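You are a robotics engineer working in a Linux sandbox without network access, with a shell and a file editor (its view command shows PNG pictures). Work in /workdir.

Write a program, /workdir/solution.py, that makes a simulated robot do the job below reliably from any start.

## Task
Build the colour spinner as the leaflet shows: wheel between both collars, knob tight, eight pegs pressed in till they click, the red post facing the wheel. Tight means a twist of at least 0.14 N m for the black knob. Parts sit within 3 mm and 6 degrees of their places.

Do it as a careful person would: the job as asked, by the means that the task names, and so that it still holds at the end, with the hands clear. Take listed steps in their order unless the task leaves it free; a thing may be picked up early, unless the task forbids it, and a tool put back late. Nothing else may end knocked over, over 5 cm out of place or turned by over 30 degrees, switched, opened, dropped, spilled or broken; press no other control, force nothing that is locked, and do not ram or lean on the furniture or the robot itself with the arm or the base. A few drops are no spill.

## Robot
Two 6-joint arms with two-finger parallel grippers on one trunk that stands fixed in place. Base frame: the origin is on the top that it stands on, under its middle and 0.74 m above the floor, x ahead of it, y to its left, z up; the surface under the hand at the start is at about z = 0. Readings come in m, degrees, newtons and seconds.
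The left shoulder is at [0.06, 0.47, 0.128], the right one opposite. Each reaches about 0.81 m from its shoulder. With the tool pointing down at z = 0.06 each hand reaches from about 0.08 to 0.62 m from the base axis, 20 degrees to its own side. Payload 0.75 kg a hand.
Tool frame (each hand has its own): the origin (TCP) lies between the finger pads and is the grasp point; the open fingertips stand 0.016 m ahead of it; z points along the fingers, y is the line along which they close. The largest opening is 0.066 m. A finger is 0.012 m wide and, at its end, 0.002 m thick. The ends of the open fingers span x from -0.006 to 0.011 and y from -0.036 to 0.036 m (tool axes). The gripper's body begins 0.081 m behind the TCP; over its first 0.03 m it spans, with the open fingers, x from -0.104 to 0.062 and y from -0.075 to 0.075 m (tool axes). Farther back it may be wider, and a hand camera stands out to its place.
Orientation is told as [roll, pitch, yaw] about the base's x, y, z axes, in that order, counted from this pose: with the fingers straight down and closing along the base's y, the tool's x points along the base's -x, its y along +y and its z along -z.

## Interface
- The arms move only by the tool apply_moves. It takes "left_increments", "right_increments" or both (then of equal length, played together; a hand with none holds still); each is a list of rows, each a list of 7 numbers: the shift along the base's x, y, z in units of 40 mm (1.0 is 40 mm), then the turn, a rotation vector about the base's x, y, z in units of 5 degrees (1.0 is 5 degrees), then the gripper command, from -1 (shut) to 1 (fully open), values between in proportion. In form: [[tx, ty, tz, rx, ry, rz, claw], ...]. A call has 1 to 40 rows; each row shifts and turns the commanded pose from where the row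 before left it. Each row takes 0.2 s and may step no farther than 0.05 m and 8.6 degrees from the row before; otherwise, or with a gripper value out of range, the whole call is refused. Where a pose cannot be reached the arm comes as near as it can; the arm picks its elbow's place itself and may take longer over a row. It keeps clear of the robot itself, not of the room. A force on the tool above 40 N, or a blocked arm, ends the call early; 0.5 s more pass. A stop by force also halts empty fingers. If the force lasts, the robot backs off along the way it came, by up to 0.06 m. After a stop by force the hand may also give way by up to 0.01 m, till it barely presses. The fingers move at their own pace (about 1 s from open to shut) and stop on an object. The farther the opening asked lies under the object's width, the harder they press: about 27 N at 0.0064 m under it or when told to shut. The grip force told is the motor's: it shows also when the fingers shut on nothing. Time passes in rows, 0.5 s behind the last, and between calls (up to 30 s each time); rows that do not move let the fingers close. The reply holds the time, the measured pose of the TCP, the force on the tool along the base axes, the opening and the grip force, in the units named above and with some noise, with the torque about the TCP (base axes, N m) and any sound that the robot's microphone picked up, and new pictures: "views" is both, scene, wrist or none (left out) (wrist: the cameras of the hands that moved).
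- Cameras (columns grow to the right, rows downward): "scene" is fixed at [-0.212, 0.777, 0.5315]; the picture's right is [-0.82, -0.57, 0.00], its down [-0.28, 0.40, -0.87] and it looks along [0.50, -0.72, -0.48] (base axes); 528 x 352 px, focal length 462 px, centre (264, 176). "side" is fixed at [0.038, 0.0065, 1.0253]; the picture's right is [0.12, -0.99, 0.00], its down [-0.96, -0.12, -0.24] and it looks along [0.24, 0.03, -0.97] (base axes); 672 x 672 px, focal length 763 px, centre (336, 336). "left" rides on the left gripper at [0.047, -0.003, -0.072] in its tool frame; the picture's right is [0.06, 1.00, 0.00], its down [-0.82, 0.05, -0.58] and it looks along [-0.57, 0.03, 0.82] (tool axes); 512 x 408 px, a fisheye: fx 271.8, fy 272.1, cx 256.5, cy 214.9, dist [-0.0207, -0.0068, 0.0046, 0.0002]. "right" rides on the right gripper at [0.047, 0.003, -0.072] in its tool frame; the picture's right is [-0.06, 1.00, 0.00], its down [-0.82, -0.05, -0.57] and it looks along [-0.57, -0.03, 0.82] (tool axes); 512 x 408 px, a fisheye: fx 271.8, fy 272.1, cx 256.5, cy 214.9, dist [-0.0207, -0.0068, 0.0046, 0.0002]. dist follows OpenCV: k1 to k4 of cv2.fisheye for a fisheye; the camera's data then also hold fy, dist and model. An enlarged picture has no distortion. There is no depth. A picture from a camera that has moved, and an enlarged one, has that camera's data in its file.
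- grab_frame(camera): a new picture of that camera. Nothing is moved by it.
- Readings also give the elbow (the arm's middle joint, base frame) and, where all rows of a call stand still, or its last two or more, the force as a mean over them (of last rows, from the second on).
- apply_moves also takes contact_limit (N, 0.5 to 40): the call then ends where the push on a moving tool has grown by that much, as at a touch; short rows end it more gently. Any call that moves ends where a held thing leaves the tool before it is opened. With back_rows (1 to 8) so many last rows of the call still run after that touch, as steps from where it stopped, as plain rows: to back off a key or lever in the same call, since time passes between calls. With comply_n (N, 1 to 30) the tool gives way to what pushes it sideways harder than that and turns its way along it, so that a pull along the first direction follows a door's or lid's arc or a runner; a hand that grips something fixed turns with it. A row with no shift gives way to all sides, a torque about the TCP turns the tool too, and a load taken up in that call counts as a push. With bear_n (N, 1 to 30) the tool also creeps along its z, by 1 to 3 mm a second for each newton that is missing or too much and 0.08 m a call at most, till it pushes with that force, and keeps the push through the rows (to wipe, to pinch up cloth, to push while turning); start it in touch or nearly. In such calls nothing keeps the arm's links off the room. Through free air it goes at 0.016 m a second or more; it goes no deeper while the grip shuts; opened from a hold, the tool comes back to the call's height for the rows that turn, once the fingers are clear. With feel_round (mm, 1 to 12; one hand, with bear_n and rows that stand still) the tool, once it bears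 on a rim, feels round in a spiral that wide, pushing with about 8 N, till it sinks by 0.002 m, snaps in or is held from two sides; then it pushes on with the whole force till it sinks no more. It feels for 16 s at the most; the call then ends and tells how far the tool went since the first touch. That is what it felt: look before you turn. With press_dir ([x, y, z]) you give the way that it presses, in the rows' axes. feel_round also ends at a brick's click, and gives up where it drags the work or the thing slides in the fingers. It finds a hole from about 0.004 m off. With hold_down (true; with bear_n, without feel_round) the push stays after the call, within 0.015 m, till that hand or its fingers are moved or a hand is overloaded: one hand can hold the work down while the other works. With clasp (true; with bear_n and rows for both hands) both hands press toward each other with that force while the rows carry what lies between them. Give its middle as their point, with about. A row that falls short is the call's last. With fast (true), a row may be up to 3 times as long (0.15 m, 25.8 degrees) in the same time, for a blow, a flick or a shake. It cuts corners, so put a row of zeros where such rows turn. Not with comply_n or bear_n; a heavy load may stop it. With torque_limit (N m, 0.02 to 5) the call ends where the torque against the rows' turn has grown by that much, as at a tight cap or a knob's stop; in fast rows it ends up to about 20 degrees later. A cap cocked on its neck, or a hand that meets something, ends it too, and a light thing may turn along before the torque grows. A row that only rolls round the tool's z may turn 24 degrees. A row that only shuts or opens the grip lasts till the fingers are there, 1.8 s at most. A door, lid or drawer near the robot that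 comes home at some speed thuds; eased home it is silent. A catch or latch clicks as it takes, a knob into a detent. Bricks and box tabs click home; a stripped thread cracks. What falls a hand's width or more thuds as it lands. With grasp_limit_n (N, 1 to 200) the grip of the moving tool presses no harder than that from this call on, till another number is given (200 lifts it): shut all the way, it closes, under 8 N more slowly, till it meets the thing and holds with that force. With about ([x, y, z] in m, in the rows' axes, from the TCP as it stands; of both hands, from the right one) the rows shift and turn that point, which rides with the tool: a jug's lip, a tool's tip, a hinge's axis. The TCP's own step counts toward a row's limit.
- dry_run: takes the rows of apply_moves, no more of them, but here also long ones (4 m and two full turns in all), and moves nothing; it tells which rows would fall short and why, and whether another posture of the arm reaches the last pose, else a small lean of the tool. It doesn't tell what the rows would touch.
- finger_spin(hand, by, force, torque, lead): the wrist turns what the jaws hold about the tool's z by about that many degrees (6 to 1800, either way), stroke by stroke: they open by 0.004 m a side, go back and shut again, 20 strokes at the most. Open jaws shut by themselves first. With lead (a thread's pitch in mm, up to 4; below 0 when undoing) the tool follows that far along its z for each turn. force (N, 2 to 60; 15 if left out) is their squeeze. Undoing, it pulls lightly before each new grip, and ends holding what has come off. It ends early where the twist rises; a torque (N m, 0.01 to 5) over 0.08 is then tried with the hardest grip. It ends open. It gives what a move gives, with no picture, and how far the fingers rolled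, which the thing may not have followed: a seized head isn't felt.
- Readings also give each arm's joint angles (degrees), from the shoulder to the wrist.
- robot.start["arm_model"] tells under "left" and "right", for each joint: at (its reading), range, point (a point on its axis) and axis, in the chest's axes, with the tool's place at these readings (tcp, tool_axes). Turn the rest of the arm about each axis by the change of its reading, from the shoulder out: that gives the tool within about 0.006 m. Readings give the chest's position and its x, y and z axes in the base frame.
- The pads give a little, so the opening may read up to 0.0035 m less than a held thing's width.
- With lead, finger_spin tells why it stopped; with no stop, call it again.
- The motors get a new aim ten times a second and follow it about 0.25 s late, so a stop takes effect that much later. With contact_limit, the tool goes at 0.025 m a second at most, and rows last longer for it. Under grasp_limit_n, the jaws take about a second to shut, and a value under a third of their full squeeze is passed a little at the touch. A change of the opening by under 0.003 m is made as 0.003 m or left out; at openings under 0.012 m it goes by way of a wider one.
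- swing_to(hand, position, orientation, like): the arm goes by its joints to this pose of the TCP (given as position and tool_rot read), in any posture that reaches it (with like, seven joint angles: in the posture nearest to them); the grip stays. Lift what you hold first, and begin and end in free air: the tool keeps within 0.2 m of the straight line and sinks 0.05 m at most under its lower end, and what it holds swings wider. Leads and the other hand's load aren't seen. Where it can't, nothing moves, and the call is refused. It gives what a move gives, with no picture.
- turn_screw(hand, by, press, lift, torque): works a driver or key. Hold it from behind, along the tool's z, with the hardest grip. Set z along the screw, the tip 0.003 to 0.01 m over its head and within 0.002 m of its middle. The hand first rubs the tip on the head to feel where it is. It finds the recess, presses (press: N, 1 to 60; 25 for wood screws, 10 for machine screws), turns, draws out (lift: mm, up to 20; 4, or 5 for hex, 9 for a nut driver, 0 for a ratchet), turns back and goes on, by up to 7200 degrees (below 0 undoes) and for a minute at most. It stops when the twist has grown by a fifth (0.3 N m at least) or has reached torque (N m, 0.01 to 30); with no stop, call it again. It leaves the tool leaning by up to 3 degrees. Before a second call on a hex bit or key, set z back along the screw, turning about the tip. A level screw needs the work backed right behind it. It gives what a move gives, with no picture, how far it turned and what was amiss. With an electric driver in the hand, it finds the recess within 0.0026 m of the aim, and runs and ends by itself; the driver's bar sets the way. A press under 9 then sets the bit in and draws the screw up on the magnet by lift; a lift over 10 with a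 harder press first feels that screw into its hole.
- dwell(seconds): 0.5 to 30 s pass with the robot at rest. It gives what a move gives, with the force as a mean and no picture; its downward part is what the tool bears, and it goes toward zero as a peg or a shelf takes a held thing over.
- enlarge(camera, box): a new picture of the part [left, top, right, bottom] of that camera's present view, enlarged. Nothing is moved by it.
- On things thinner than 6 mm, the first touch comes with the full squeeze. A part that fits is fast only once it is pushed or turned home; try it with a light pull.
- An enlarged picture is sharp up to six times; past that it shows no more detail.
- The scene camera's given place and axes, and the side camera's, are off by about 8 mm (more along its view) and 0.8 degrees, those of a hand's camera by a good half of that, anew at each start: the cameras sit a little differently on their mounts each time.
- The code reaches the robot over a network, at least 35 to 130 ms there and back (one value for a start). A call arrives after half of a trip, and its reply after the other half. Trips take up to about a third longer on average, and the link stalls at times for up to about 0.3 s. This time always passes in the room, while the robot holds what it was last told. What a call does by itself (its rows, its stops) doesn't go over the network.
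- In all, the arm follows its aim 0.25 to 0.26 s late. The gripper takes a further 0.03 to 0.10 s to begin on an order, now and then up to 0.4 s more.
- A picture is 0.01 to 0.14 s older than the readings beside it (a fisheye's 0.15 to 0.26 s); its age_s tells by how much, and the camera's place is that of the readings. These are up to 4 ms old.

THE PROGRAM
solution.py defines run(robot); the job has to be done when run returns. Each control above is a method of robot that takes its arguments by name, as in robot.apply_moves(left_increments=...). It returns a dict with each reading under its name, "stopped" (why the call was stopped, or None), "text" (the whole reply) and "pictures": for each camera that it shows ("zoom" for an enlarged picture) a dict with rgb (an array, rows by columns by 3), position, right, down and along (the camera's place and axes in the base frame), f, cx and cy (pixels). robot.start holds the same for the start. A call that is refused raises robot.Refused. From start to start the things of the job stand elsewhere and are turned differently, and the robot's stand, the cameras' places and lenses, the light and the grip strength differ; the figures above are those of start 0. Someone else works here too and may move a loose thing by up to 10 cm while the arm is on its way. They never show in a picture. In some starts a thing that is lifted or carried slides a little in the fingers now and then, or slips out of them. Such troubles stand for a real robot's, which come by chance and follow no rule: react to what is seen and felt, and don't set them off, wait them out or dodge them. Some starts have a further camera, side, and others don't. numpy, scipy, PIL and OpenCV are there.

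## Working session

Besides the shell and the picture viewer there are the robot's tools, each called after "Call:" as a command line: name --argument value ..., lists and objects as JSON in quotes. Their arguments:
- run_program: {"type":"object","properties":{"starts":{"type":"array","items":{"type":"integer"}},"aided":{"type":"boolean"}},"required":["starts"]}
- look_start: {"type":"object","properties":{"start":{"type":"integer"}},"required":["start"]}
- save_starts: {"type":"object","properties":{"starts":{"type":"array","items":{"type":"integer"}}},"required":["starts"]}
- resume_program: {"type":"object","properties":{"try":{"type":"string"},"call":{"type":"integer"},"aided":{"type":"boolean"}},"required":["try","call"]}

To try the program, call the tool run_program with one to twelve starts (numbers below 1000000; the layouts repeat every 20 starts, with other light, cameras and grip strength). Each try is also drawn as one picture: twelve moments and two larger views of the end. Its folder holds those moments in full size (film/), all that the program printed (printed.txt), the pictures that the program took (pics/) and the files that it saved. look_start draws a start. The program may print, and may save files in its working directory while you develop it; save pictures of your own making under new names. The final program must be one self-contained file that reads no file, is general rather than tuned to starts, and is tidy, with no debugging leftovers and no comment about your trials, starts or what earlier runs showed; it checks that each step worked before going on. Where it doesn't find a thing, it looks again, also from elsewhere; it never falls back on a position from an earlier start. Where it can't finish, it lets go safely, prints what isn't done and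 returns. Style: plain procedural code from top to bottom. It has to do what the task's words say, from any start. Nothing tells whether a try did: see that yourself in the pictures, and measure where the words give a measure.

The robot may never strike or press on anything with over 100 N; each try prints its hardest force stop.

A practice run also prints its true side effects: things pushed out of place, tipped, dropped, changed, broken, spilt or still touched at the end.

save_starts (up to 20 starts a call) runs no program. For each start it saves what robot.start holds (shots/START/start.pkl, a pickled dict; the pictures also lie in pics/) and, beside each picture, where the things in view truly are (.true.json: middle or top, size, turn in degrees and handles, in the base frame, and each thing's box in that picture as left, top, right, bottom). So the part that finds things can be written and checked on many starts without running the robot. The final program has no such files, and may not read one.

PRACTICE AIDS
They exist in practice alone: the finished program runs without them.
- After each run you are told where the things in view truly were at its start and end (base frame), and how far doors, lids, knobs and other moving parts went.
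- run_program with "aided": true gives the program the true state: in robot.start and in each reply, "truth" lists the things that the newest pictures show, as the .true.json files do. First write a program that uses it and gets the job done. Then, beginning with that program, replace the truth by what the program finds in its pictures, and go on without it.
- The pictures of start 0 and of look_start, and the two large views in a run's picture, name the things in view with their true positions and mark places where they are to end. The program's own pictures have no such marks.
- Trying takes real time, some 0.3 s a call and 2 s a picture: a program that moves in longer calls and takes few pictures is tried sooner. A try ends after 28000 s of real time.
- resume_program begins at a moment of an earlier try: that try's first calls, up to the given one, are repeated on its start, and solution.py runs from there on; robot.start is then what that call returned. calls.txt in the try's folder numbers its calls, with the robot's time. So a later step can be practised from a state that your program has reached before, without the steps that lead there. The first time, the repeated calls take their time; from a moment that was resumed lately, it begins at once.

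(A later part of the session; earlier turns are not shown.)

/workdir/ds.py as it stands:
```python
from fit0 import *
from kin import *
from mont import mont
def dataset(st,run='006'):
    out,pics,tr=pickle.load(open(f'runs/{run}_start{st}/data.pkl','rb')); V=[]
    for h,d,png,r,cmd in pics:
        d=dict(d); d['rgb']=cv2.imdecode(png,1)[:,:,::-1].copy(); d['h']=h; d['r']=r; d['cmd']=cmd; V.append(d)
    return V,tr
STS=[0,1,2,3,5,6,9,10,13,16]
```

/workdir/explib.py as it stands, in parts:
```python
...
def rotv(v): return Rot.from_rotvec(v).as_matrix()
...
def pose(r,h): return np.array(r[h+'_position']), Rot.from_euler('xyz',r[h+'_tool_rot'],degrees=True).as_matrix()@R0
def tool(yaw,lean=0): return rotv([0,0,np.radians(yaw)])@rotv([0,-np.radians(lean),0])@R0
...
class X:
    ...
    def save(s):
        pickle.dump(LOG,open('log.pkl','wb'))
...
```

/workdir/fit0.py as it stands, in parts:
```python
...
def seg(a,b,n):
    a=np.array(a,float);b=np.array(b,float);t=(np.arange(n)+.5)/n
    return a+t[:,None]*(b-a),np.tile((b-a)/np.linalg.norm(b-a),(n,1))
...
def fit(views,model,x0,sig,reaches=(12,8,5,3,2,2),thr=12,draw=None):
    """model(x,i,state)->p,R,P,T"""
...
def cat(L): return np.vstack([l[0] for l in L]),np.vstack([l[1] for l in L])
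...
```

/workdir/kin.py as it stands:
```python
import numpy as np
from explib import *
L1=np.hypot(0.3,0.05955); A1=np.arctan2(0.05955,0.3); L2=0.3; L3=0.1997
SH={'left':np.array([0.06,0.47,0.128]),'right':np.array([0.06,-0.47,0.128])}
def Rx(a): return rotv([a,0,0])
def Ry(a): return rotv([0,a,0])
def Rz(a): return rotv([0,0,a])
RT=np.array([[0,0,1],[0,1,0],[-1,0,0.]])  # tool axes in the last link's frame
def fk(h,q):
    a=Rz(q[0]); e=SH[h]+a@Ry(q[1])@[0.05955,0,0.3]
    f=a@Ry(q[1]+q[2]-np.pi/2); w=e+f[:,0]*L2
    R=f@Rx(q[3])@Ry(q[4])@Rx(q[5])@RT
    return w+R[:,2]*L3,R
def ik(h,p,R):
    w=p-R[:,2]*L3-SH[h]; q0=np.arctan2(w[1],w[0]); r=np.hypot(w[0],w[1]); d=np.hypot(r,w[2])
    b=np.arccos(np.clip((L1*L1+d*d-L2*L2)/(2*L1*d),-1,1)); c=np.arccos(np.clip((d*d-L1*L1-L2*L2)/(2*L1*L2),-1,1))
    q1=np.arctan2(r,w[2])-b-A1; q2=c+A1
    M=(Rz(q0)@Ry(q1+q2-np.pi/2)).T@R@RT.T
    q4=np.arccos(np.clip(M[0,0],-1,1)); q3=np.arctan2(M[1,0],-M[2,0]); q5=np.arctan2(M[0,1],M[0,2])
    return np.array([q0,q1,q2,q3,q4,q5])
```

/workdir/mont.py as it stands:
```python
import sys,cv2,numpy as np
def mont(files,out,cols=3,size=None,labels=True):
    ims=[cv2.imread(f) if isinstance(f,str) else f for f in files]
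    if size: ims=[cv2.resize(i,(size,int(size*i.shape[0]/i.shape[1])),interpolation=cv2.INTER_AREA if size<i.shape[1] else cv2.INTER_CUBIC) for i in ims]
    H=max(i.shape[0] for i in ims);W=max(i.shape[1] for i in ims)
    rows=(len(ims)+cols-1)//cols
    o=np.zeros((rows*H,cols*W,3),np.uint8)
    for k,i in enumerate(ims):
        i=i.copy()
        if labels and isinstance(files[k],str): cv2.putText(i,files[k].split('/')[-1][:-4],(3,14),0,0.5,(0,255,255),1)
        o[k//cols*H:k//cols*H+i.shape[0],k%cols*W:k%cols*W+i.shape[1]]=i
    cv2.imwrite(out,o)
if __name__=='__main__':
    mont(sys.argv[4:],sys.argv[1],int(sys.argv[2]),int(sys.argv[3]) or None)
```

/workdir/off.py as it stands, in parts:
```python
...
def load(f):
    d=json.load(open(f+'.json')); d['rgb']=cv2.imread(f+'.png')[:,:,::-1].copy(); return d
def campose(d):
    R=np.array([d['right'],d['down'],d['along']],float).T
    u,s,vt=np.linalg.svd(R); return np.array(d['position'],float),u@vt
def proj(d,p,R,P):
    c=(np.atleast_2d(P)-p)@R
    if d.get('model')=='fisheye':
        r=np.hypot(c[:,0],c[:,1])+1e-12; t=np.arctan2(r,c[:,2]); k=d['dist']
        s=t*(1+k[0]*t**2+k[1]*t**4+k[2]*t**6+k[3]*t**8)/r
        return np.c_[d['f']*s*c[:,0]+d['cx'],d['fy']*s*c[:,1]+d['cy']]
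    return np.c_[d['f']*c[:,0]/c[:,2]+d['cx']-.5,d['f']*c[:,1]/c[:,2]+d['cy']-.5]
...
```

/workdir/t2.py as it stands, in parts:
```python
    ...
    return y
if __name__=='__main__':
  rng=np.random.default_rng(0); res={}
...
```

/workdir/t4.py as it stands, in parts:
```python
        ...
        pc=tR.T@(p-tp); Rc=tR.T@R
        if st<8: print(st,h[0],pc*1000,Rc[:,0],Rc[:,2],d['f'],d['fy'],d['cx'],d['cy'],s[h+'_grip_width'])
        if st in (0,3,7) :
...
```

View /workdir/v/a.png

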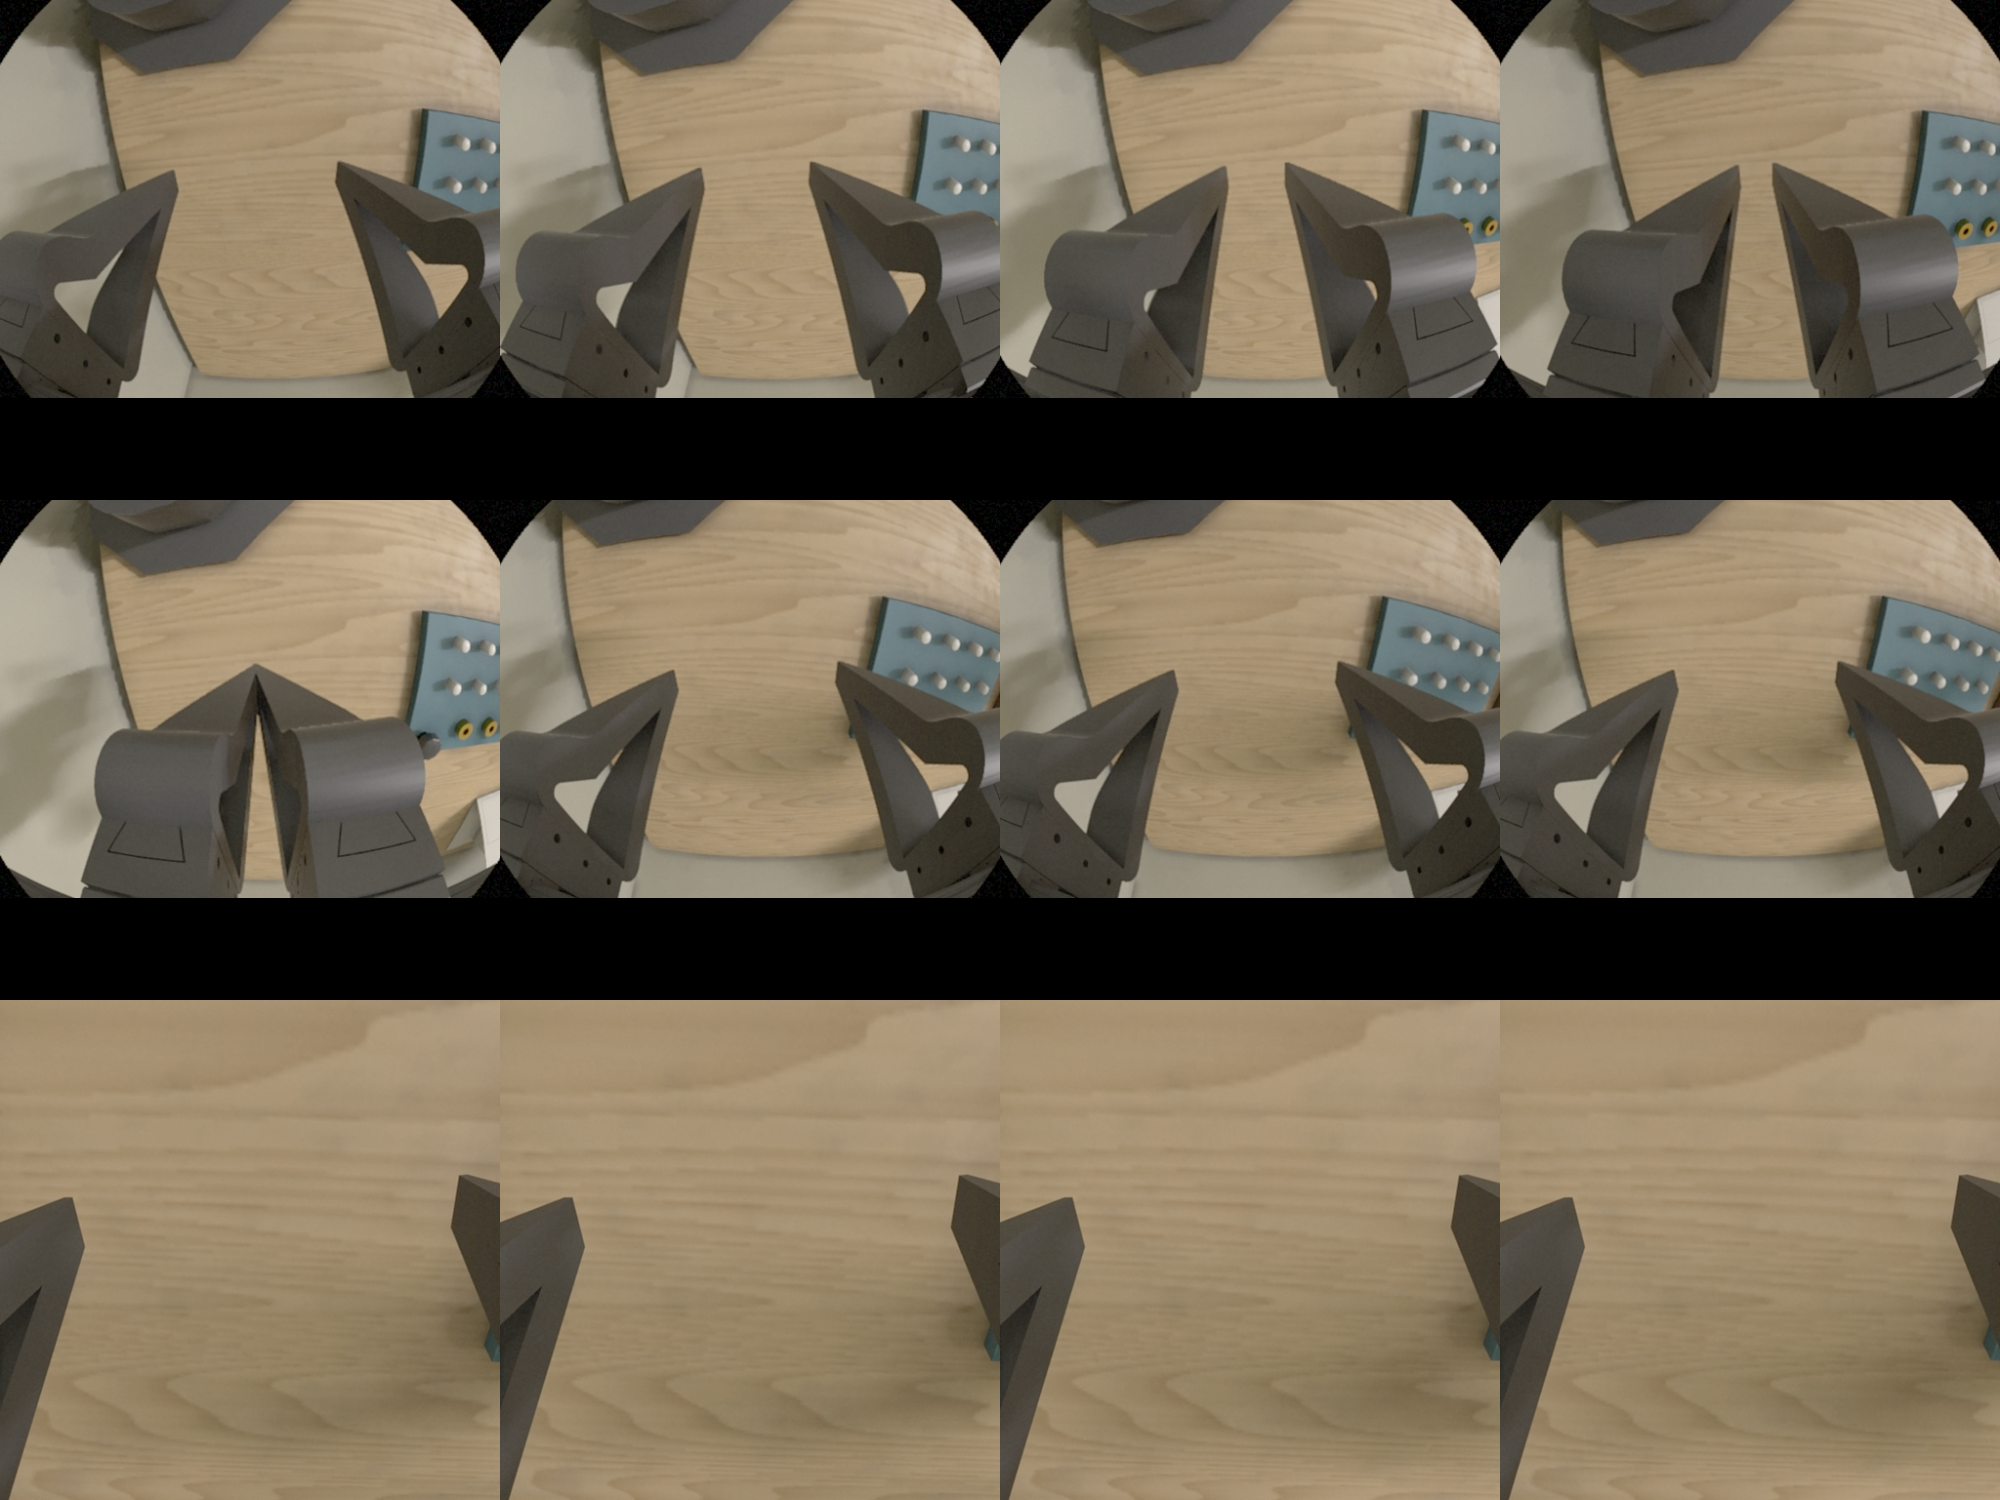

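```bash
cd /workdir && cat runs/007_start0/calls.txt; python3 -c "
from ds import *
V,tr=dataset(0,'007')
for i in (12,14,15,16,17): r=V[i]['r']; print(r['right_position'],r['right_tool_rot'],r['left_position'],r['left_tool_rot'],r['stopped'])
"
```

```text
1 1.7 s swing_to
2 3.6 s swing_to
3 5.4 s apply_moves
4 7.4 s apply_moves
5 9.4 s apply_moves
6 11.4 s apply_moves
7 13.4 s apply_moves
8 15.4 s apply_moves
9 17.4 s apply_moves
10 18.6 s apply_moves
11 20.8 s apply_moves
12 23.6 s apply_moves
13 26.3 s apply_moves
14 26.4 s enlarge
15 29.4 s apply_moves
16 31.3 s apply_moves
17 31.4 s enlarge
18 35.8 s apply_moves
19 37.7 s apply_moves
20 37.8 s enlarge
21 40.4 s apply_moves
22 42.3 s apply_moves
23 42.4 s enlarge
[0.2188, -0.4001, 0.1675] [-0.2, 10.8, 0.2] [0.2193, 0.3001, 0.1958] [0.7, 0.7, 0.1] None
[0.2266, -0.3667, 0.1675] [3.3, 5.0, 7.1] [0.301, 0.0633, 0.191] [1.4, 0.8, -0.1] None
[0.2266, -0.3667, 0.1677] [3.3, 5.0, 7.1] [0.3006, 0.0626, 0.1907] [1.3, 0.9, -0.1] None
[0.2267, -0.3666, 0.1678] [3.3, 4.9, 7.1] [0.3013, 0.0624, 0.1914] [-0.6, 1.5, -89.2] None
[0.2268, -0.3666, 0.1679] [3.3, 4.9, 7.1] [0.3011, 0.0611, 0.1911] [-0.6, 1.2, -89.3] None
```

View /workdir/runs/007_start0/film.png

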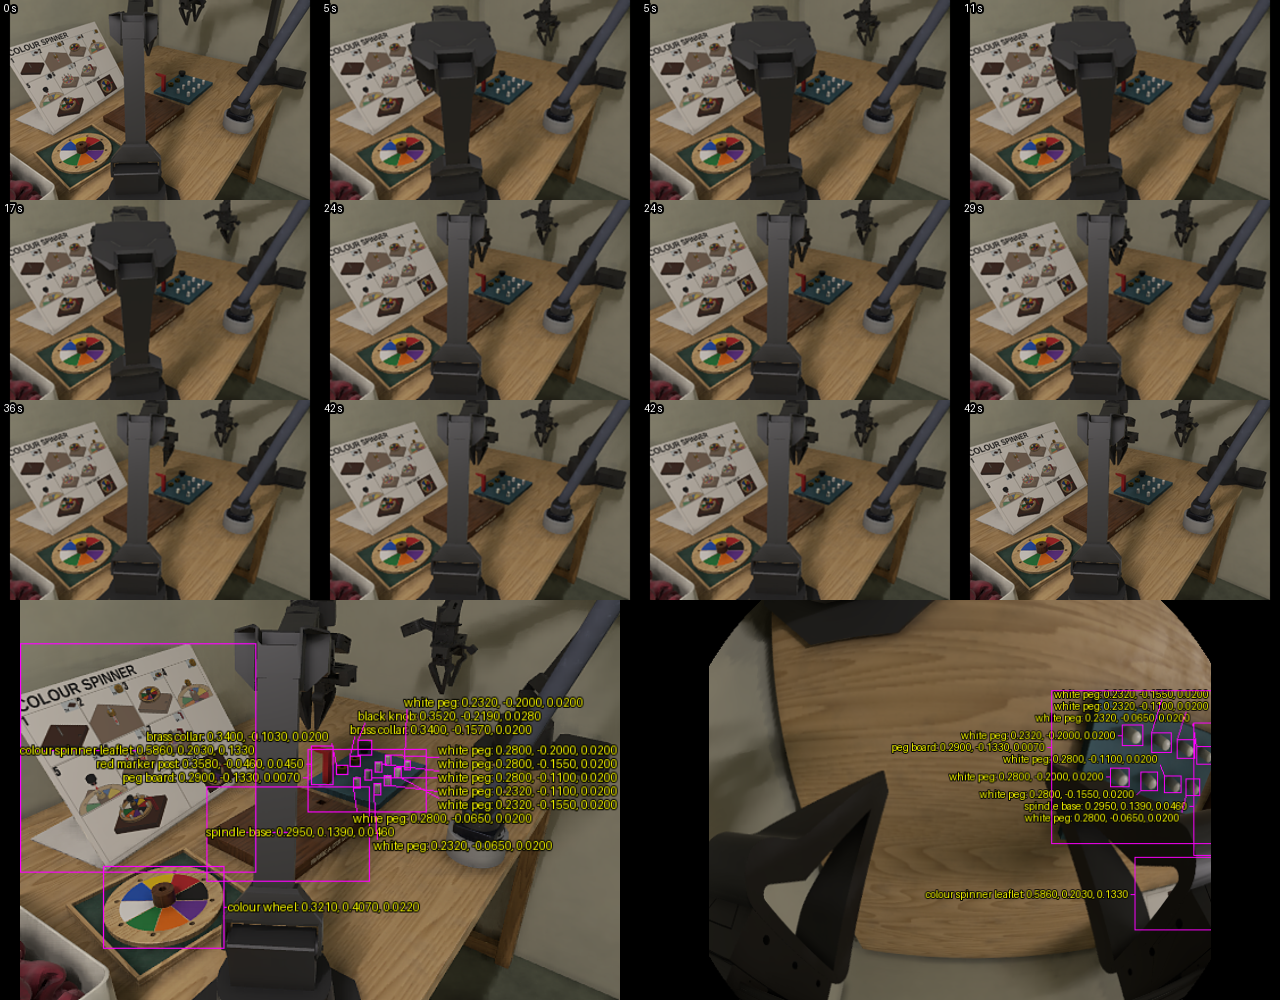

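```bash
cd /workdir && cat > t5.py <<'E'
from ds import *
# finger model: A,B tip corners on inner face, C back on lower edge, E outer tip corner, D back on the upper edge
def edges(m,w):
    A,B,C,E,D=m.reshape(5,3); L=[]
    for s in(-1,1):
        f=lambda P:np.array([P[0],s*(P[1]+w/2),P[2]])
        L+=[seg(f(A+.2*(B-A)),f(A+.8*(B-A)),8),seg(f(B+.05*(C-B)),f(C),30),seg(f(E+.08*(D-E)),f(D),20)]
    return cat(L)
m0=np.array([[.005,0,.016],[-.004,0,.016],[-.015,.004,-.045],[.005,.0015,.016],[.012,.014,-.010]]).ravel()
def tips(d):
    g=cv2.GaussianBlur(d['rgb'].astype(np.float32),(0,0),1); return np.log(g+6)
def nominal(d,r,h):
    p,R=campose(d); tp,tR=pose(r,h); return tR.T@(p-tp),tR.T@R
def coarse(d,pc,Rc,P,T):
    g=tips(d).mean(2); b=cv2.GaussianBlur(g,(0,0),3); gx=cv2.Sobel(b,-1,1,0); gy=cv2.Sobel(b,-1,0,1); best=(-1,None)
    for x in np.arange(-.012,.0121,.0015):
      for y in np.arange(-.012,.0121,.0015):
        for z in np.arange(-.012,.0121,.003):
            q=pc+Rc@[x,y,z]; uv=proj(d,q,Rc,P); t=proj(d,q,Rc,P+1e-4*T)-uv; t/=np.linalg.norm(t,axis=1)[:,None]
            u=np.clip(uv.round().astype(int),0,[511,407]); s=np.minimum(abs(gx[u[:,1],u[:,0]]*t[:,1]-gy[u[:,1],u[:,0]]*t[:,0]),.6).sum()
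            if s>best[0]: best=(s,q-pc)
    return best[1]
if __name__=='__main__':
  views=[];cams=[];nom=[]
  for st in (0,3,7):
    V,tr=dataset(st,'007')
    for h in('left','right'):
        vs=[d for d in V[:12] if d['h']==h]; nom.append(nominal(vs[0],vs[0]['r'],h))
        cams.append(np.r_[coarse(vs[0],*nom[-1],*edges(m0,.066)),0,0,0])
        for d in vs: d['k']=len(cams)-1; d['w']=d['r'][h+'_grip_width']; views.append(d)
  print(np.array(cams)*1000)
  def model(x,i,st):
    d=views[i]; c=x[15+6*d['k']:21+6*d['k']]; pc,Rc=nom[d['k']]
    return (pc+c[:3],rotv(c[3:])@Rc)+edges(x[:15],d['w'])
  sig=np.r_[[.002,.002,.0001,.002,.002,.0001,.01,.005,.0001,.002,.002,.0001,.005,.005,.0001],([.005]*3+[.006]*3)*6]
  x,s,ims=fit(views,model,np.r_[m0,np.ravel(cams)],sig,reaches=(20,14,9,5,3,2,2),thr=15)
  print(s); print(x[:15].reshape(5,3)*1000); c=x[15:].reshape(6,6); print(np.c_[c[:,:3]*1000,np.degrees(c[:,3:])])
  np.save('v/fm.npy',x[:15])
  mont([ims[i][200:] for i in (0,5,6,11,12,35)],'v/a.png',2,1000)
E
time python3 t5.py
```

```text
[[  1.72  -0.1   -2.46   0.     0.     0.  ]
 [  5.75  -1.15 -10.68   0.     0.     0.  ]
 [ -6.36   4.88  -0.99   0.     0.     0.  ]
 [ -5.08   2.7   -3.45   0.     0.     0.  ]
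 [ -2.12  -2.87  -5.05   0.     0.     0.  ]
 [  4.59   1.78  -4.04   0.     0.     0.  ]]
(3914, np.float64(0.11227003353065396), np.float64(0.9800715380684721))
[[  4.91   0.04  16.03]
 [ -3.1   -0.03  15.96]
 [-25.41   6.22 -45.  ]
 [  6.68   1.86  16.  ]
 [ 11.78  13.43 -10.  ]]
[[-1.04 -0.45  1.23  0.35  0.12 -0.3 ]
 [ 3.81 -0.62 -7.72  0.1   0.14  0.2 ]
 [-7.92  4.47  1.92 -0.35 -0.5   0.34]
 [-6.56  2.95  3.35  0.03 -0.33 -0.04]
 [-3.16 -2.06 -1.8   0.16 -0.02  0.25]
 [ 2.89  1.74 -1.19 -0.23  0.33  0.04]]
real	0m16.033s
user	0m18.617s
sys	0m0.294s
```

View /workdir/v/a.png

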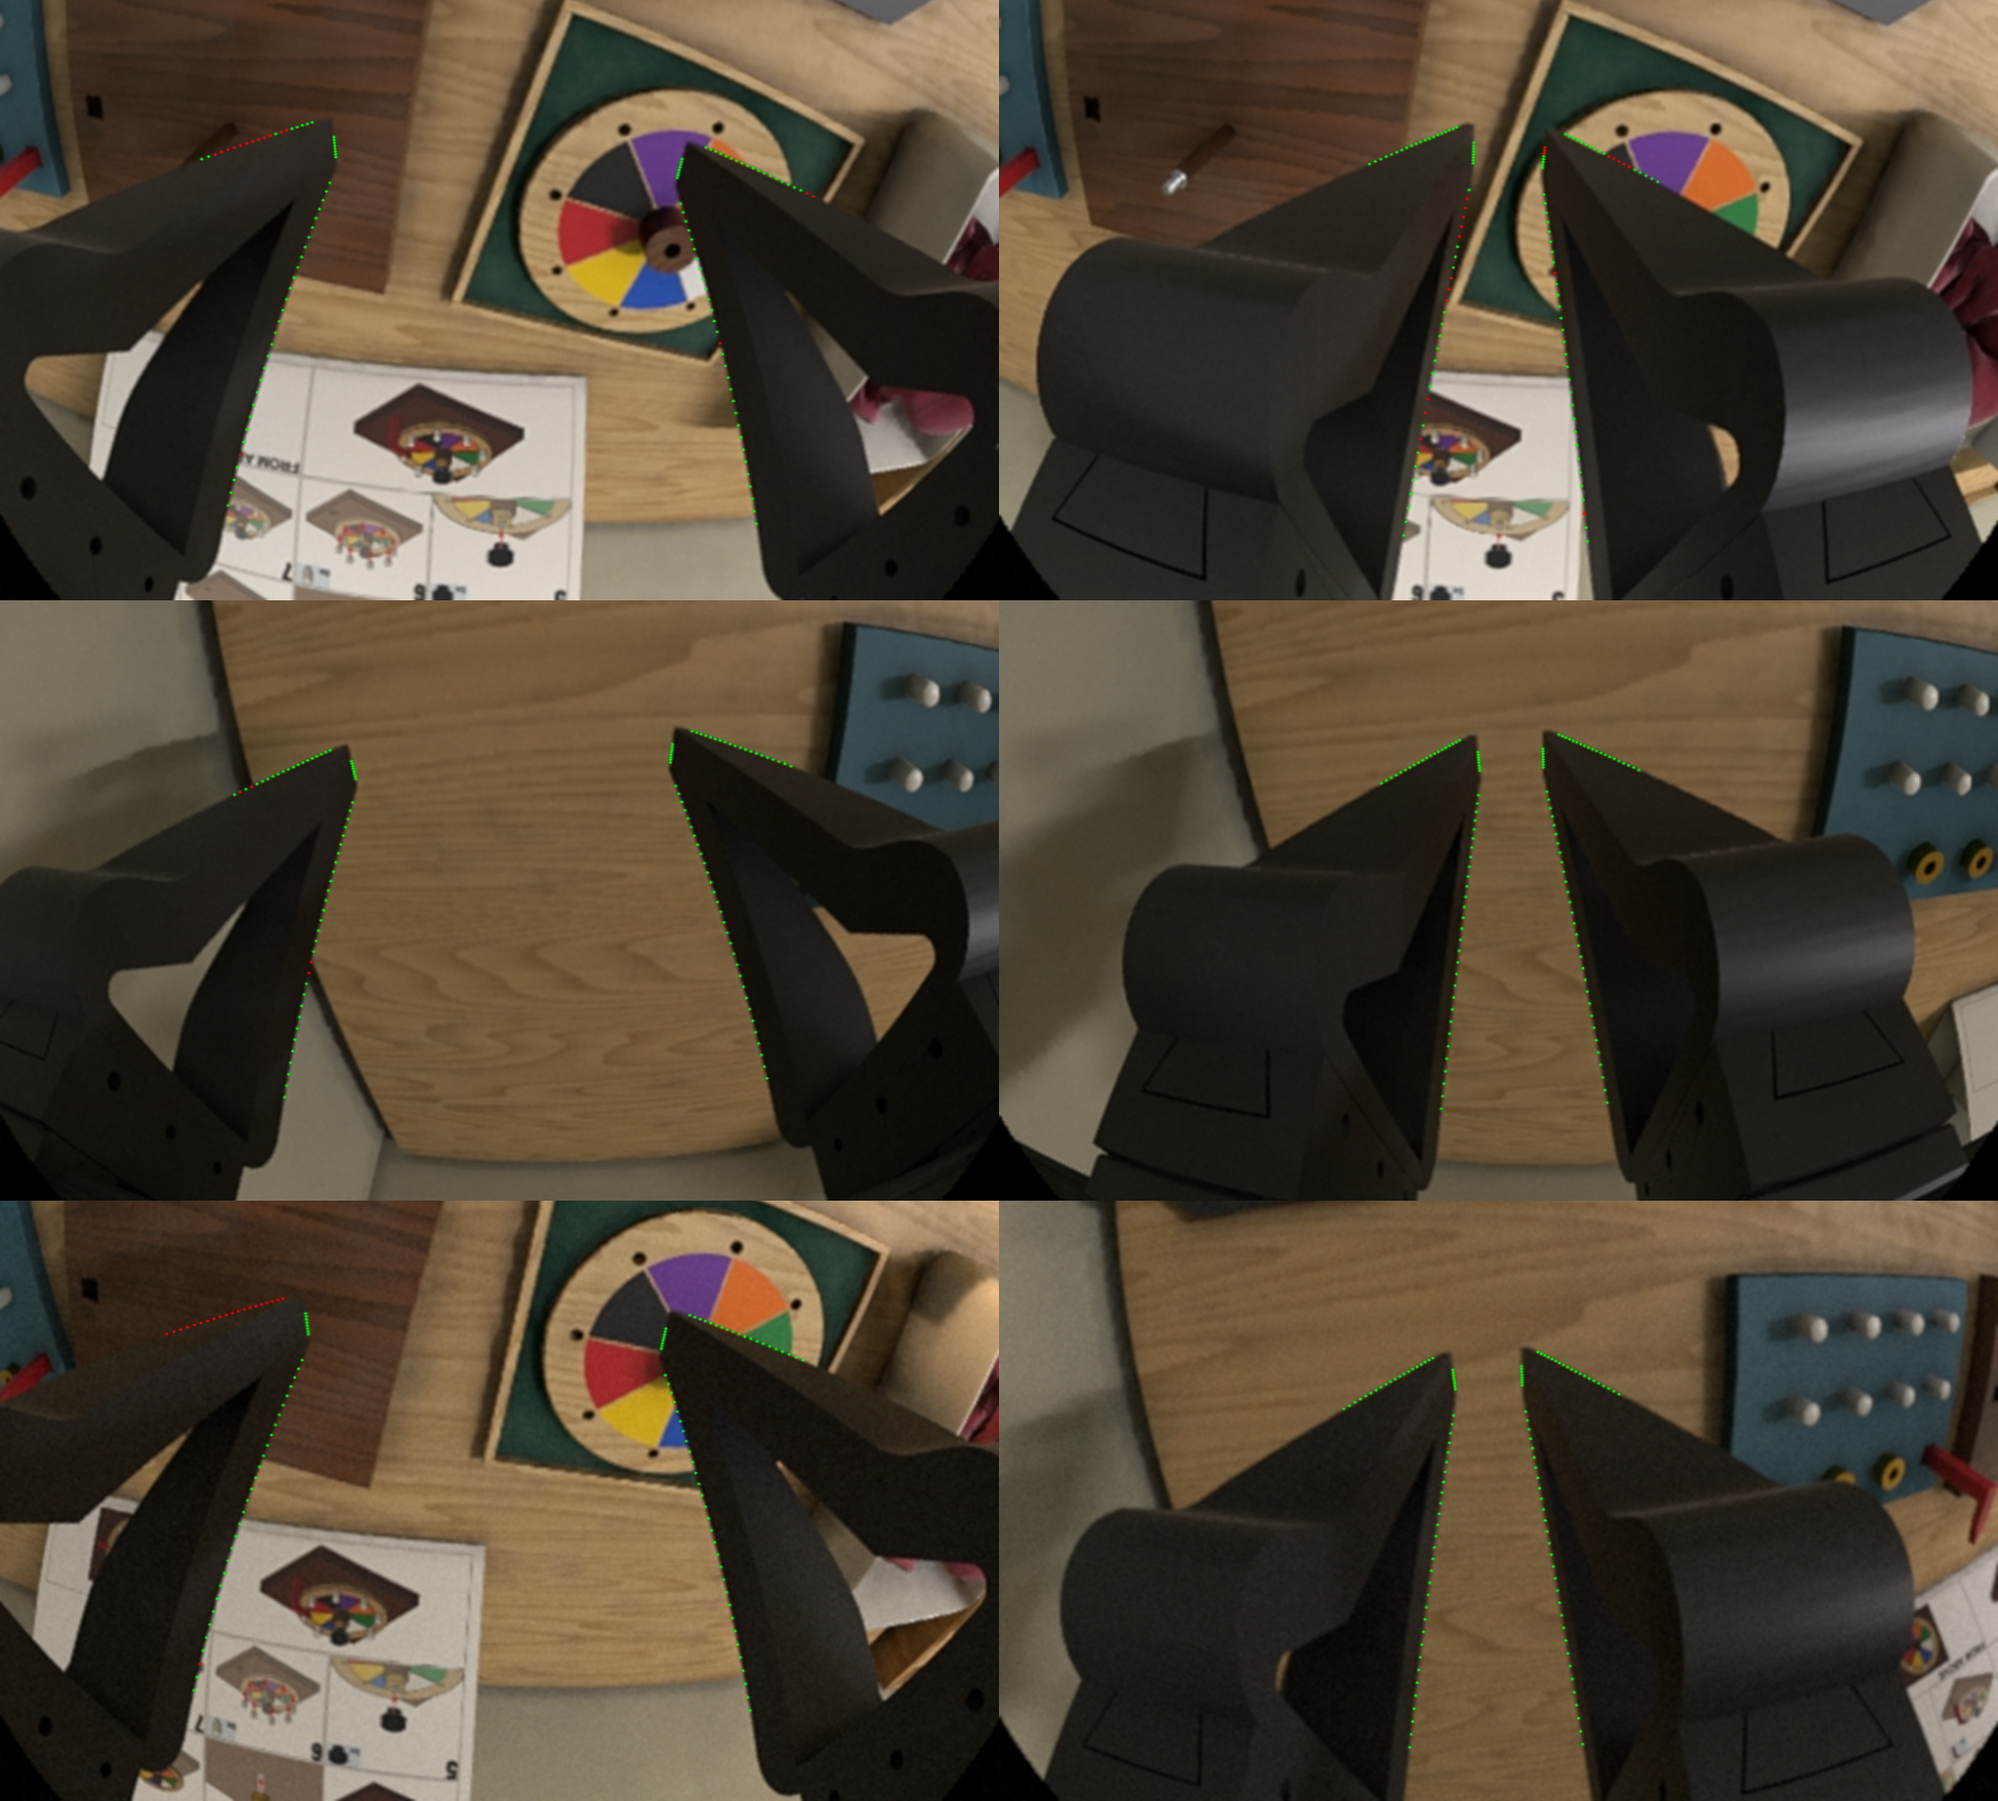

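```bash
mkdir -p /workdir/src && cd /workdir && cat > src/a_geometry.py <<'E'
"""Builds the colour spinner: collar, wheel, collar, knob, eight pegs, red post.

Lengths are in metres and angles in radians; a pose is a 4 x 4 matrix.
"""
import cv2
import numpy as np
from scipy.spatial.transform import Rotation

DEG = np.pi / 180
UP = np.array([0.0, 0.0, 1.0])
inv = np.linalg.inv
norm = np.linalg.norm


# ---------------------------------------------------------------- poses

def pose(shift=(0, 0, 0), turn=(0, 0, 0)):
    """The pose with this position and this rotation vector."""
    result = np.eye(4)
    result[:3, :3] = cv2.Rodrigues(np.array(turn, float))[0]
    result[:3, 3] = shift
    return result


def flat(x, y, z=0.0, yaw=0.0):
    """The pose of something that stands upright."""
    return pose((x, y, z), (0, 0, yaw))


def twist(six):
    return pose(six[:3], six[3:])


def untwist(frame):
    return np.r_[frame[:3, 3], Rotation.from_matrix(frame[:3, :3]).as_rotvec()]


def carry(frame, points):
    return np.asarray(points, float) @ frame[:3, :3].T + frame[:3, 3]


def heading(vector):
    return np.arctan2(vector[1], vector[0])


def wrap(angle, period=2 * np.pi):
    return (angle + period / 2) % period - period / 2


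def unit(vectors):
    return vectors / (norm(vectors, axis=-1, keepdims=True) + 1e-12)


# ---------------------------------------------------------------- the arms' geometry

SHOULDER = {'left': np.array([0.06, 0.47, 0.128]), 'right': np.array([0.06, -0.47, 0.128])}
UPPER_ARM, ELBOW_OFFSET, FOREARM, HAND = 0.3, 0.05955, 0.3, 0.1997
FLANGE = pose((HAND, 0, 0), (0, 90 * DEG, 0))
FINGERS_DOWN = pose(turn=(0, np.pi, 0))


def forward(side, q):
    """The tool's pose at these joint angles."""
    return (pose(SHOULDER[side], (0, 0, q[0])) @ pose(turn=(0, q[1], 0))
            @ pose((ELBOW_OFFSET, 0, UPPER_ARM), (0, q[2] - 90 * DEG, 0))
            @ pose((FOREARM, 0, 0), (q[3], 0, 0)) @ pose(turn=(0, q[4], 0))
            @ pose(turn=(q[5], 0, 0)) @ FLANGE)


def wrist_offset(side, tool):
    return tool[:3, 3] - HAND * tool[:3, 2] - SHOULDER[side]


def joints(side, tool):
    """The joint angles, elbow up, that bring the tool to this pose."""
    wrist = wrist_offset(side, tool)
    upper, span = np.hypot(UPPER_ARM, ELBOW_OFFSET), norm(wrist)
    crook = np.arctan2(ELBOW_OFFSET, UPPER_ARM)
    lift = np.arccos(np.clip((upper**2 + span**2 - FOREARM**2) / (2 * upper * span), -1, 1))
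    bend = np.arccos(np.clip((span**2 - upper**2 - FOREARM**2) / (2 * upper * FOREARM), -1, 1))
    q = [heading(wrist), np.arccos(wrist[2] / span) - lift - crook, bend + crook]
    rest = inv(flat(0, 0, 0, q[0]) @ pose(turn=(0, q[1] + q[2] - 90 * DEG, 0))) @ tool @ inv(FLANGE)
    return np.r_[q, np.arctan2(rest[1, 0], -rest[2, 0]), np.arccos(np.clip(rest[0, 0], -1, 1)),
                 np.arctan2(rest[0, 1], rest[0, 2])]


def tool_reading(reply, side):
    turn = Rotation.from_euler('xyz', reply[side + '_tool_rot'], degrees=True).as_rotvec()
    return pose(reply[side + '_position'], turn) @ FINGERS_DOWN
E
cat > src/b_edges.py <<'E'


# ---------------------------------------------------------------- pictures and edges

def prepared(picture):
    """A picture with its camera's told pose and the colour layers that the searches use."""
    shot = dict(picture)
    shot['told'] = np.eye(4)
    shot['told'][:3, :3] = Rotation.from_matrix(
        np.array([picture['right'], picture['down'], picture['along']]).T).as_matrix()
    shot['told'][:3, 3] = picture['position']
    rgb = picture['rgb'].astype(np.float32)
    shot['plain'] = rgb * np.float32(100 / np.percentile(rgb[:200, 100:400], 75))
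    red, green, blue = np.log(cv2.GaussianBlur(shot['plain'], (0, 0), 1) + 6).transpose(2, 0, 1)
    shot['tints'] = np.dstack([blue - red, red + blue - 2 * green, green])
    rows, columns = np.indices(red.shape)
    shot['free'] = np.hypot(columns - shot['cx'], rows - shot['cy']) < 265
    return shot


def project(shot, points):
    """Pixels of points that are given in the fisheye camera's frame."""
    radius = np.hypot(points[:, 0], points[:, 1]) + 1e-12
    angle = np.arctan2(radius, points[:, 2])
    scale = angle * np.polyval([*shot['dist'][::-1], 1], angle**2) / radius
    return points[:, :2] * scale[:, None] * [shot['f'], shot['fy']] + [shot['cx'], shot['cy']]


def sample(image, pixels):
    pixels = pixels.astype(np.float32)
    return cv2.remap(image, pixels[..., 0], pixels[..., 1], cv2.INTER_LINEAR,
                     borderMode=cv2.BORDER_REPLICATE)


def in_view(shot, pixels):
    """Which pixels lie in the picture and are not covered by the fingers."""
    height, width = shot['free'].shape
    column, row = np.moveaxis(np.round(pixels).astype(int), -1, 0)
    inside = (column > 2) & (row > 2) & (column < width - 3) & (row < height - 3)
    return inside & shot['free'][np.clip(row, 0, height - 1), np.clip(column, 0, width - 1)]


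def find_edges(shot, pixels, normals, reach, tint):
    """How far along each normal the nearest strong edge lies, and its strength.

    Wide searches go by the step in the tints; where `tint` is given, only by steps of that kind.
    """
    wide = reach > 3
    pitch = max(0.5, reach / 8)
    steps = np.arange(-reach / pitch - 4, reach / pitch + 4.1) * pitch
    along = normals[:, ::-1] * [-1, 1]
    profiles = sum(sample(shot['tints' if wide else 'plain'],
                          (pixels + k * 2 * pitch * along)[:, None] + steps[:, None] * normals[:, None])
                   for k in (-1, 0, 1)) / 3
    rise = (profiles[:, :-4] + profiles[:, 1:-3] - profiles[:, 3:-1] - profiles[:, 4:]) / 2
    if not wide:
        strength = norm(rise, axis=2)
    elif tint is None:
        strength = norm(rise * [100, 100, 60], axis=2)
    else:
        strength = np.clip(rise @ tint, 0, None) * 100
    steps, index = steps[2:-2], np.arange(len(pixels))
    best = np.argmax(strength * np.exp(-0.5 * (steps / reach)**2), axis=1)
    for _ in range(3):
        best = np.clip(best, 1, len(steps) - 2)
        best += np.argmax([strength[index, best + k] for k in (-1, 0, 1)], axis=0) - 1
    peaked = (best > 0) & (best < len(steps) - 1)
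    best = np.clip(best, 1, len(steps) - 2)
    before, peak, after = (strength[index, best + k] for k in (-1, 0, 1))
    fraction = 0.5 * (before - after) / np.minimum(before - 2 * peak + after, -1e-6)
    return steps[best] + pitch * np.clip(fraction, -1, 1), peak * peaked


def fit_outline(shot, outline, seen, doubt, reaches, tint=None, start=None):
    """Moves a thing's outline onto the picture's edges.

    `seen` is the thing's expected pose in the camera's frame and `doubt` the covariance of that
    pose, as a twist in the thing's own frame. Returns the twist that fits, its covariance, the
    share of the outline in view that lies on an edge, and how many points do.
    """
    shift = np.zeros(6) if start is None else start.copy()
    prior = inv(doubt)
    for reach in reaches:
        frame = seen @ twist(shift)
        points, tangents = outline(inv(frame)[:3, 3])
        pixels = project(shot, carry(frame, points))
        normals = unit(project(shot, carry(frame, points + 1e-4 * tangents)) - pixels)[:, ::-1] * [-1, 1]
        offsets, strength = find_edges(shot, pixels, normals, reach, tint)
        visible = in_view(shot, pixels) & in_view(shot, pixels + offsets[:, None] * normals)
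        trust = visible * np.clip((strength - 4) / 12, 0, 1)
        slopes = np.stack([((project(shot, carry(seen @ twist(shift + step), points)) - pixels)
                            * normals).sum(1) / 1e-5 for step in 1e-5 * np.eye(6)], axis=1)
        change = np.zeros(6)
        for width in np.array([4, 2, 1.4, 1, 1]) * max(0.35, reach / 6):
            weights = trust / (1 + ((offsets - slopes @ change) / width)**2) / (3 * width)**2
            information = prior + slopes.T @ (weights[:, None] * slopes)
            change = np.linalg.solve(information, slopes.T @ (weights * offsets) - prior @ shift)
        shift += change
    hits = (trust > 0.25) & (abs(offsets - slopes @ change) < 0.9)
    DEBUG and DEBUG(shot, seen @ twist(shift), points, visible, hits)  #DEV
    return shift, inv(information), hits.sum() / max(visible.sum(), 1), hits.sum()


def line(start, end, count):
    start, end = np.array(start, float), np.array(end, float)
    shares = (np.arange(count) + 0.5) / count
    return start + shares[:, None] * (end - start), np.tile(unit(end - start), (count, 1))


def circle(centre, radius, count, first=0.0, last=2 * np.pi):
    angles = first + (last - first) * (np.arange(count) + 0.5) / count
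    cos, sin, zero = np.cos(angles), np.sin(angles), np.zeros(count)
    return centre + radius * np.c_[cos, sin, zero], np.c_[-sin, cos, zero]


def rectangle(centre, length, width, count):
    corners = centre + np.array([[1, 1, 0], [-1, 1, 0], [-1, -1, 0], [1, -1, 0]]) * [length, width, 0] / 2
    return joined([line(corners[k - 1], corners[k], count) for k in range(4)])


def joined(outlines):
    return tuple(np.vstack(column) for column in zip(*outlines))


def lathe(*profile):
    """Points on a round body, from pairs of height and radius."""
    return np.vstack([circle((0, 0, height), radius, 36)[0] for height, radius in profile])


def block(length, width, bottom, top):
    return np.array([[x * length / 2, y * width / 2, z] for x in (-1, 1) for y in (-1, 1) for z in (bottom, top)])


def silhouette(body, eye, count):
    """The outline of a convex body as seen from the eye, anticlockwise."""
    rays = body - eye
    ahead = unit(rays.mean(0))
    across = unit(np.cross(ahead, [0.3, 0.5, 0.1]))
    plane = rays @ np.c_[np.cross(ahead, across), across] / (rays @ ahead)[:, None]
    first = cv2.convexHull(np.float32(plane * 1000), returnPoints=False)[:, 0]
    second = np.roll(first, -1)
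    lengths = norm(plane[second] - plane[first], axis=1)
    marks = (np.arange(count) + 0.5) / count * lengths.sum()
    k = np.searchsorted(np.cumsum(lengths), marks)
    edges = body[second[k]] - body[first[k]]
    return body[second[k]] - ((np.cumsum(lengths)[k] - marks) / lengths[k])[:, None] * edges, unit(edges)
E
cat > dev.py <<'E'
import sys,types,pickle,numpy as np,cv2,glob
from mont import mont
np.set_printoptions(precision=2,suppress=True,linewidth=220)
def source(): return ''.join(open(f).read() for f in sorted(glob.glob('/workdir/src/*.py')))
S=types.ModuleType('S'); S.DEBUG=None
exec(compile(source(),'S','exec'),S.__dict__)
globals().update({k:v for k,v in S.__dict__.items() if not k.startswith('__')})
def dbg(shot,frame,points,visible,hits): shot.setdefault('marks',[]).append((S.project(shot,S.carry(frame,points)),visible,hits))
S.DEBUG=dbg
def drawn(shot,s=2,last=None,gamma=.7):
    im=cv2.resize(np.clip(255*(shot['plain'][:,:,::-1]/200.)**gamma,0,255).astype(np.uint8),None,fx=s,fy=s,interpolation=cv2.INTER_CUBIC)
    for uv,vis,hit in shot.get('marks',[])[-last if last else 0:]:
        for u,v,h in zip(uv,vis,hit): cv2.circle(im,tuple(int(c) for c in np.clip(((u+.5)*s-.5)*16,-1e5,1e5)),16,(0,255,0) if h else (0,0,255) if v else (255,128,0),-1,cv2.LINE_AA,4)
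    return im
def dataset(st,run='006'):
    out,pics,tr=pickle.load(open(f'/workdir/runs/{run}_start{st}/data.pkl','rb')); V=[]
    for h,d,png,r,cmd in pics:
        d=dict(d); d['rgb']=cv2.imdecode(png,1)[:,:,::-1].copy(); d['h']=h; d['r']=r; d['cmd']=cmd; V.append(S.prepared(d))
    return V,tr
STS=[0,1,2,3,5,6,9,10,13,16]
E
cat > t6.py <<'E'
from dev import *
FM=np.load('v/fm.npy').reshape(5,3)
def fo(w):
    A,B,C,E,D=FM; L=[]
    for s in(-1,1):
        f=lambda P:np.array([P[0],s*(P[1]+w/2),P[2]])
        l=[line(f(B+.2*(A-B)),f(B+.8*(A-B)),8),line(f(C),f(B+.05*(C-B)),24),line(f(E+.08*(D-E)),f(D),16)]
        L+=[(p,t*s) for p,t in l]
    return joined(L)
def mount(sh,r,h):
    seen=inv(sh['told'])@tool_reading(r,h); o=fo(r[h+'_grip_width']); best=None
    D=np.diag([.005]*3+[.004]*3)**2
    for x in(-.006,0,.006):
      for y in(-.006,0,.006):
        res=fit_outline(sh,lambda e:o,seen,D,(20,14,9,5,3,2),tint=np.array([0,0,-1.]),start=np.array([x,y,0,0,0,0]))
        if best is None or res[3]>best[3]: best=res
    return seen,best
if __name__=='__main__':
  M=[]
  for st in range(20):
    s=pickle.load(open(f'shots/{st}/start.pkl','rb'))
    for h in ('left','right'):
        sh=prepared(s['pictures'][h]); seen,b=mount(sh,s,h); c=inv(seen@twist(b[0]))
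        print(st,h[0],b[0][:3]*1000,b[0][3:]/DEG,'%.2f'%b[2],np.sqrt(np.diag(b[1]))[:3]*1000,c[:3,3]*1000); M.append(b[0])
  M=np.array(M); print(M.mean(0)*1000,M.std(0)*1000)
E
time python3 t6.py
```

```text
Traceback (most recent call last):
  File "/workdir/t6.py", line 23, in <module>
    sh=prepared(s['pictures'][h]); seen,b=mount(sh,s,h); c=inv(seen@twist(b[0]))
                                          ~~~~~^^^^^^^^
  File "/workdir/t6.py", line 15, in mount
    res=fit_outline(sh,lambda e:o,seen,D,(20,14,9,5,3,2),tint=np.array([0,0,-1.]),start=np.array([x,y,0,0,0,0]))
  File "S", line 187, in fit_outline
numpy._core._exceptions._UFuncOutputCastingError: Cannot cast ufunc 'add' output from dtype('float64') to dtype('int64') with casting rule 'same_kind'

real	0m1.197s
user	0m0.735s
sys	0m0.145s
```

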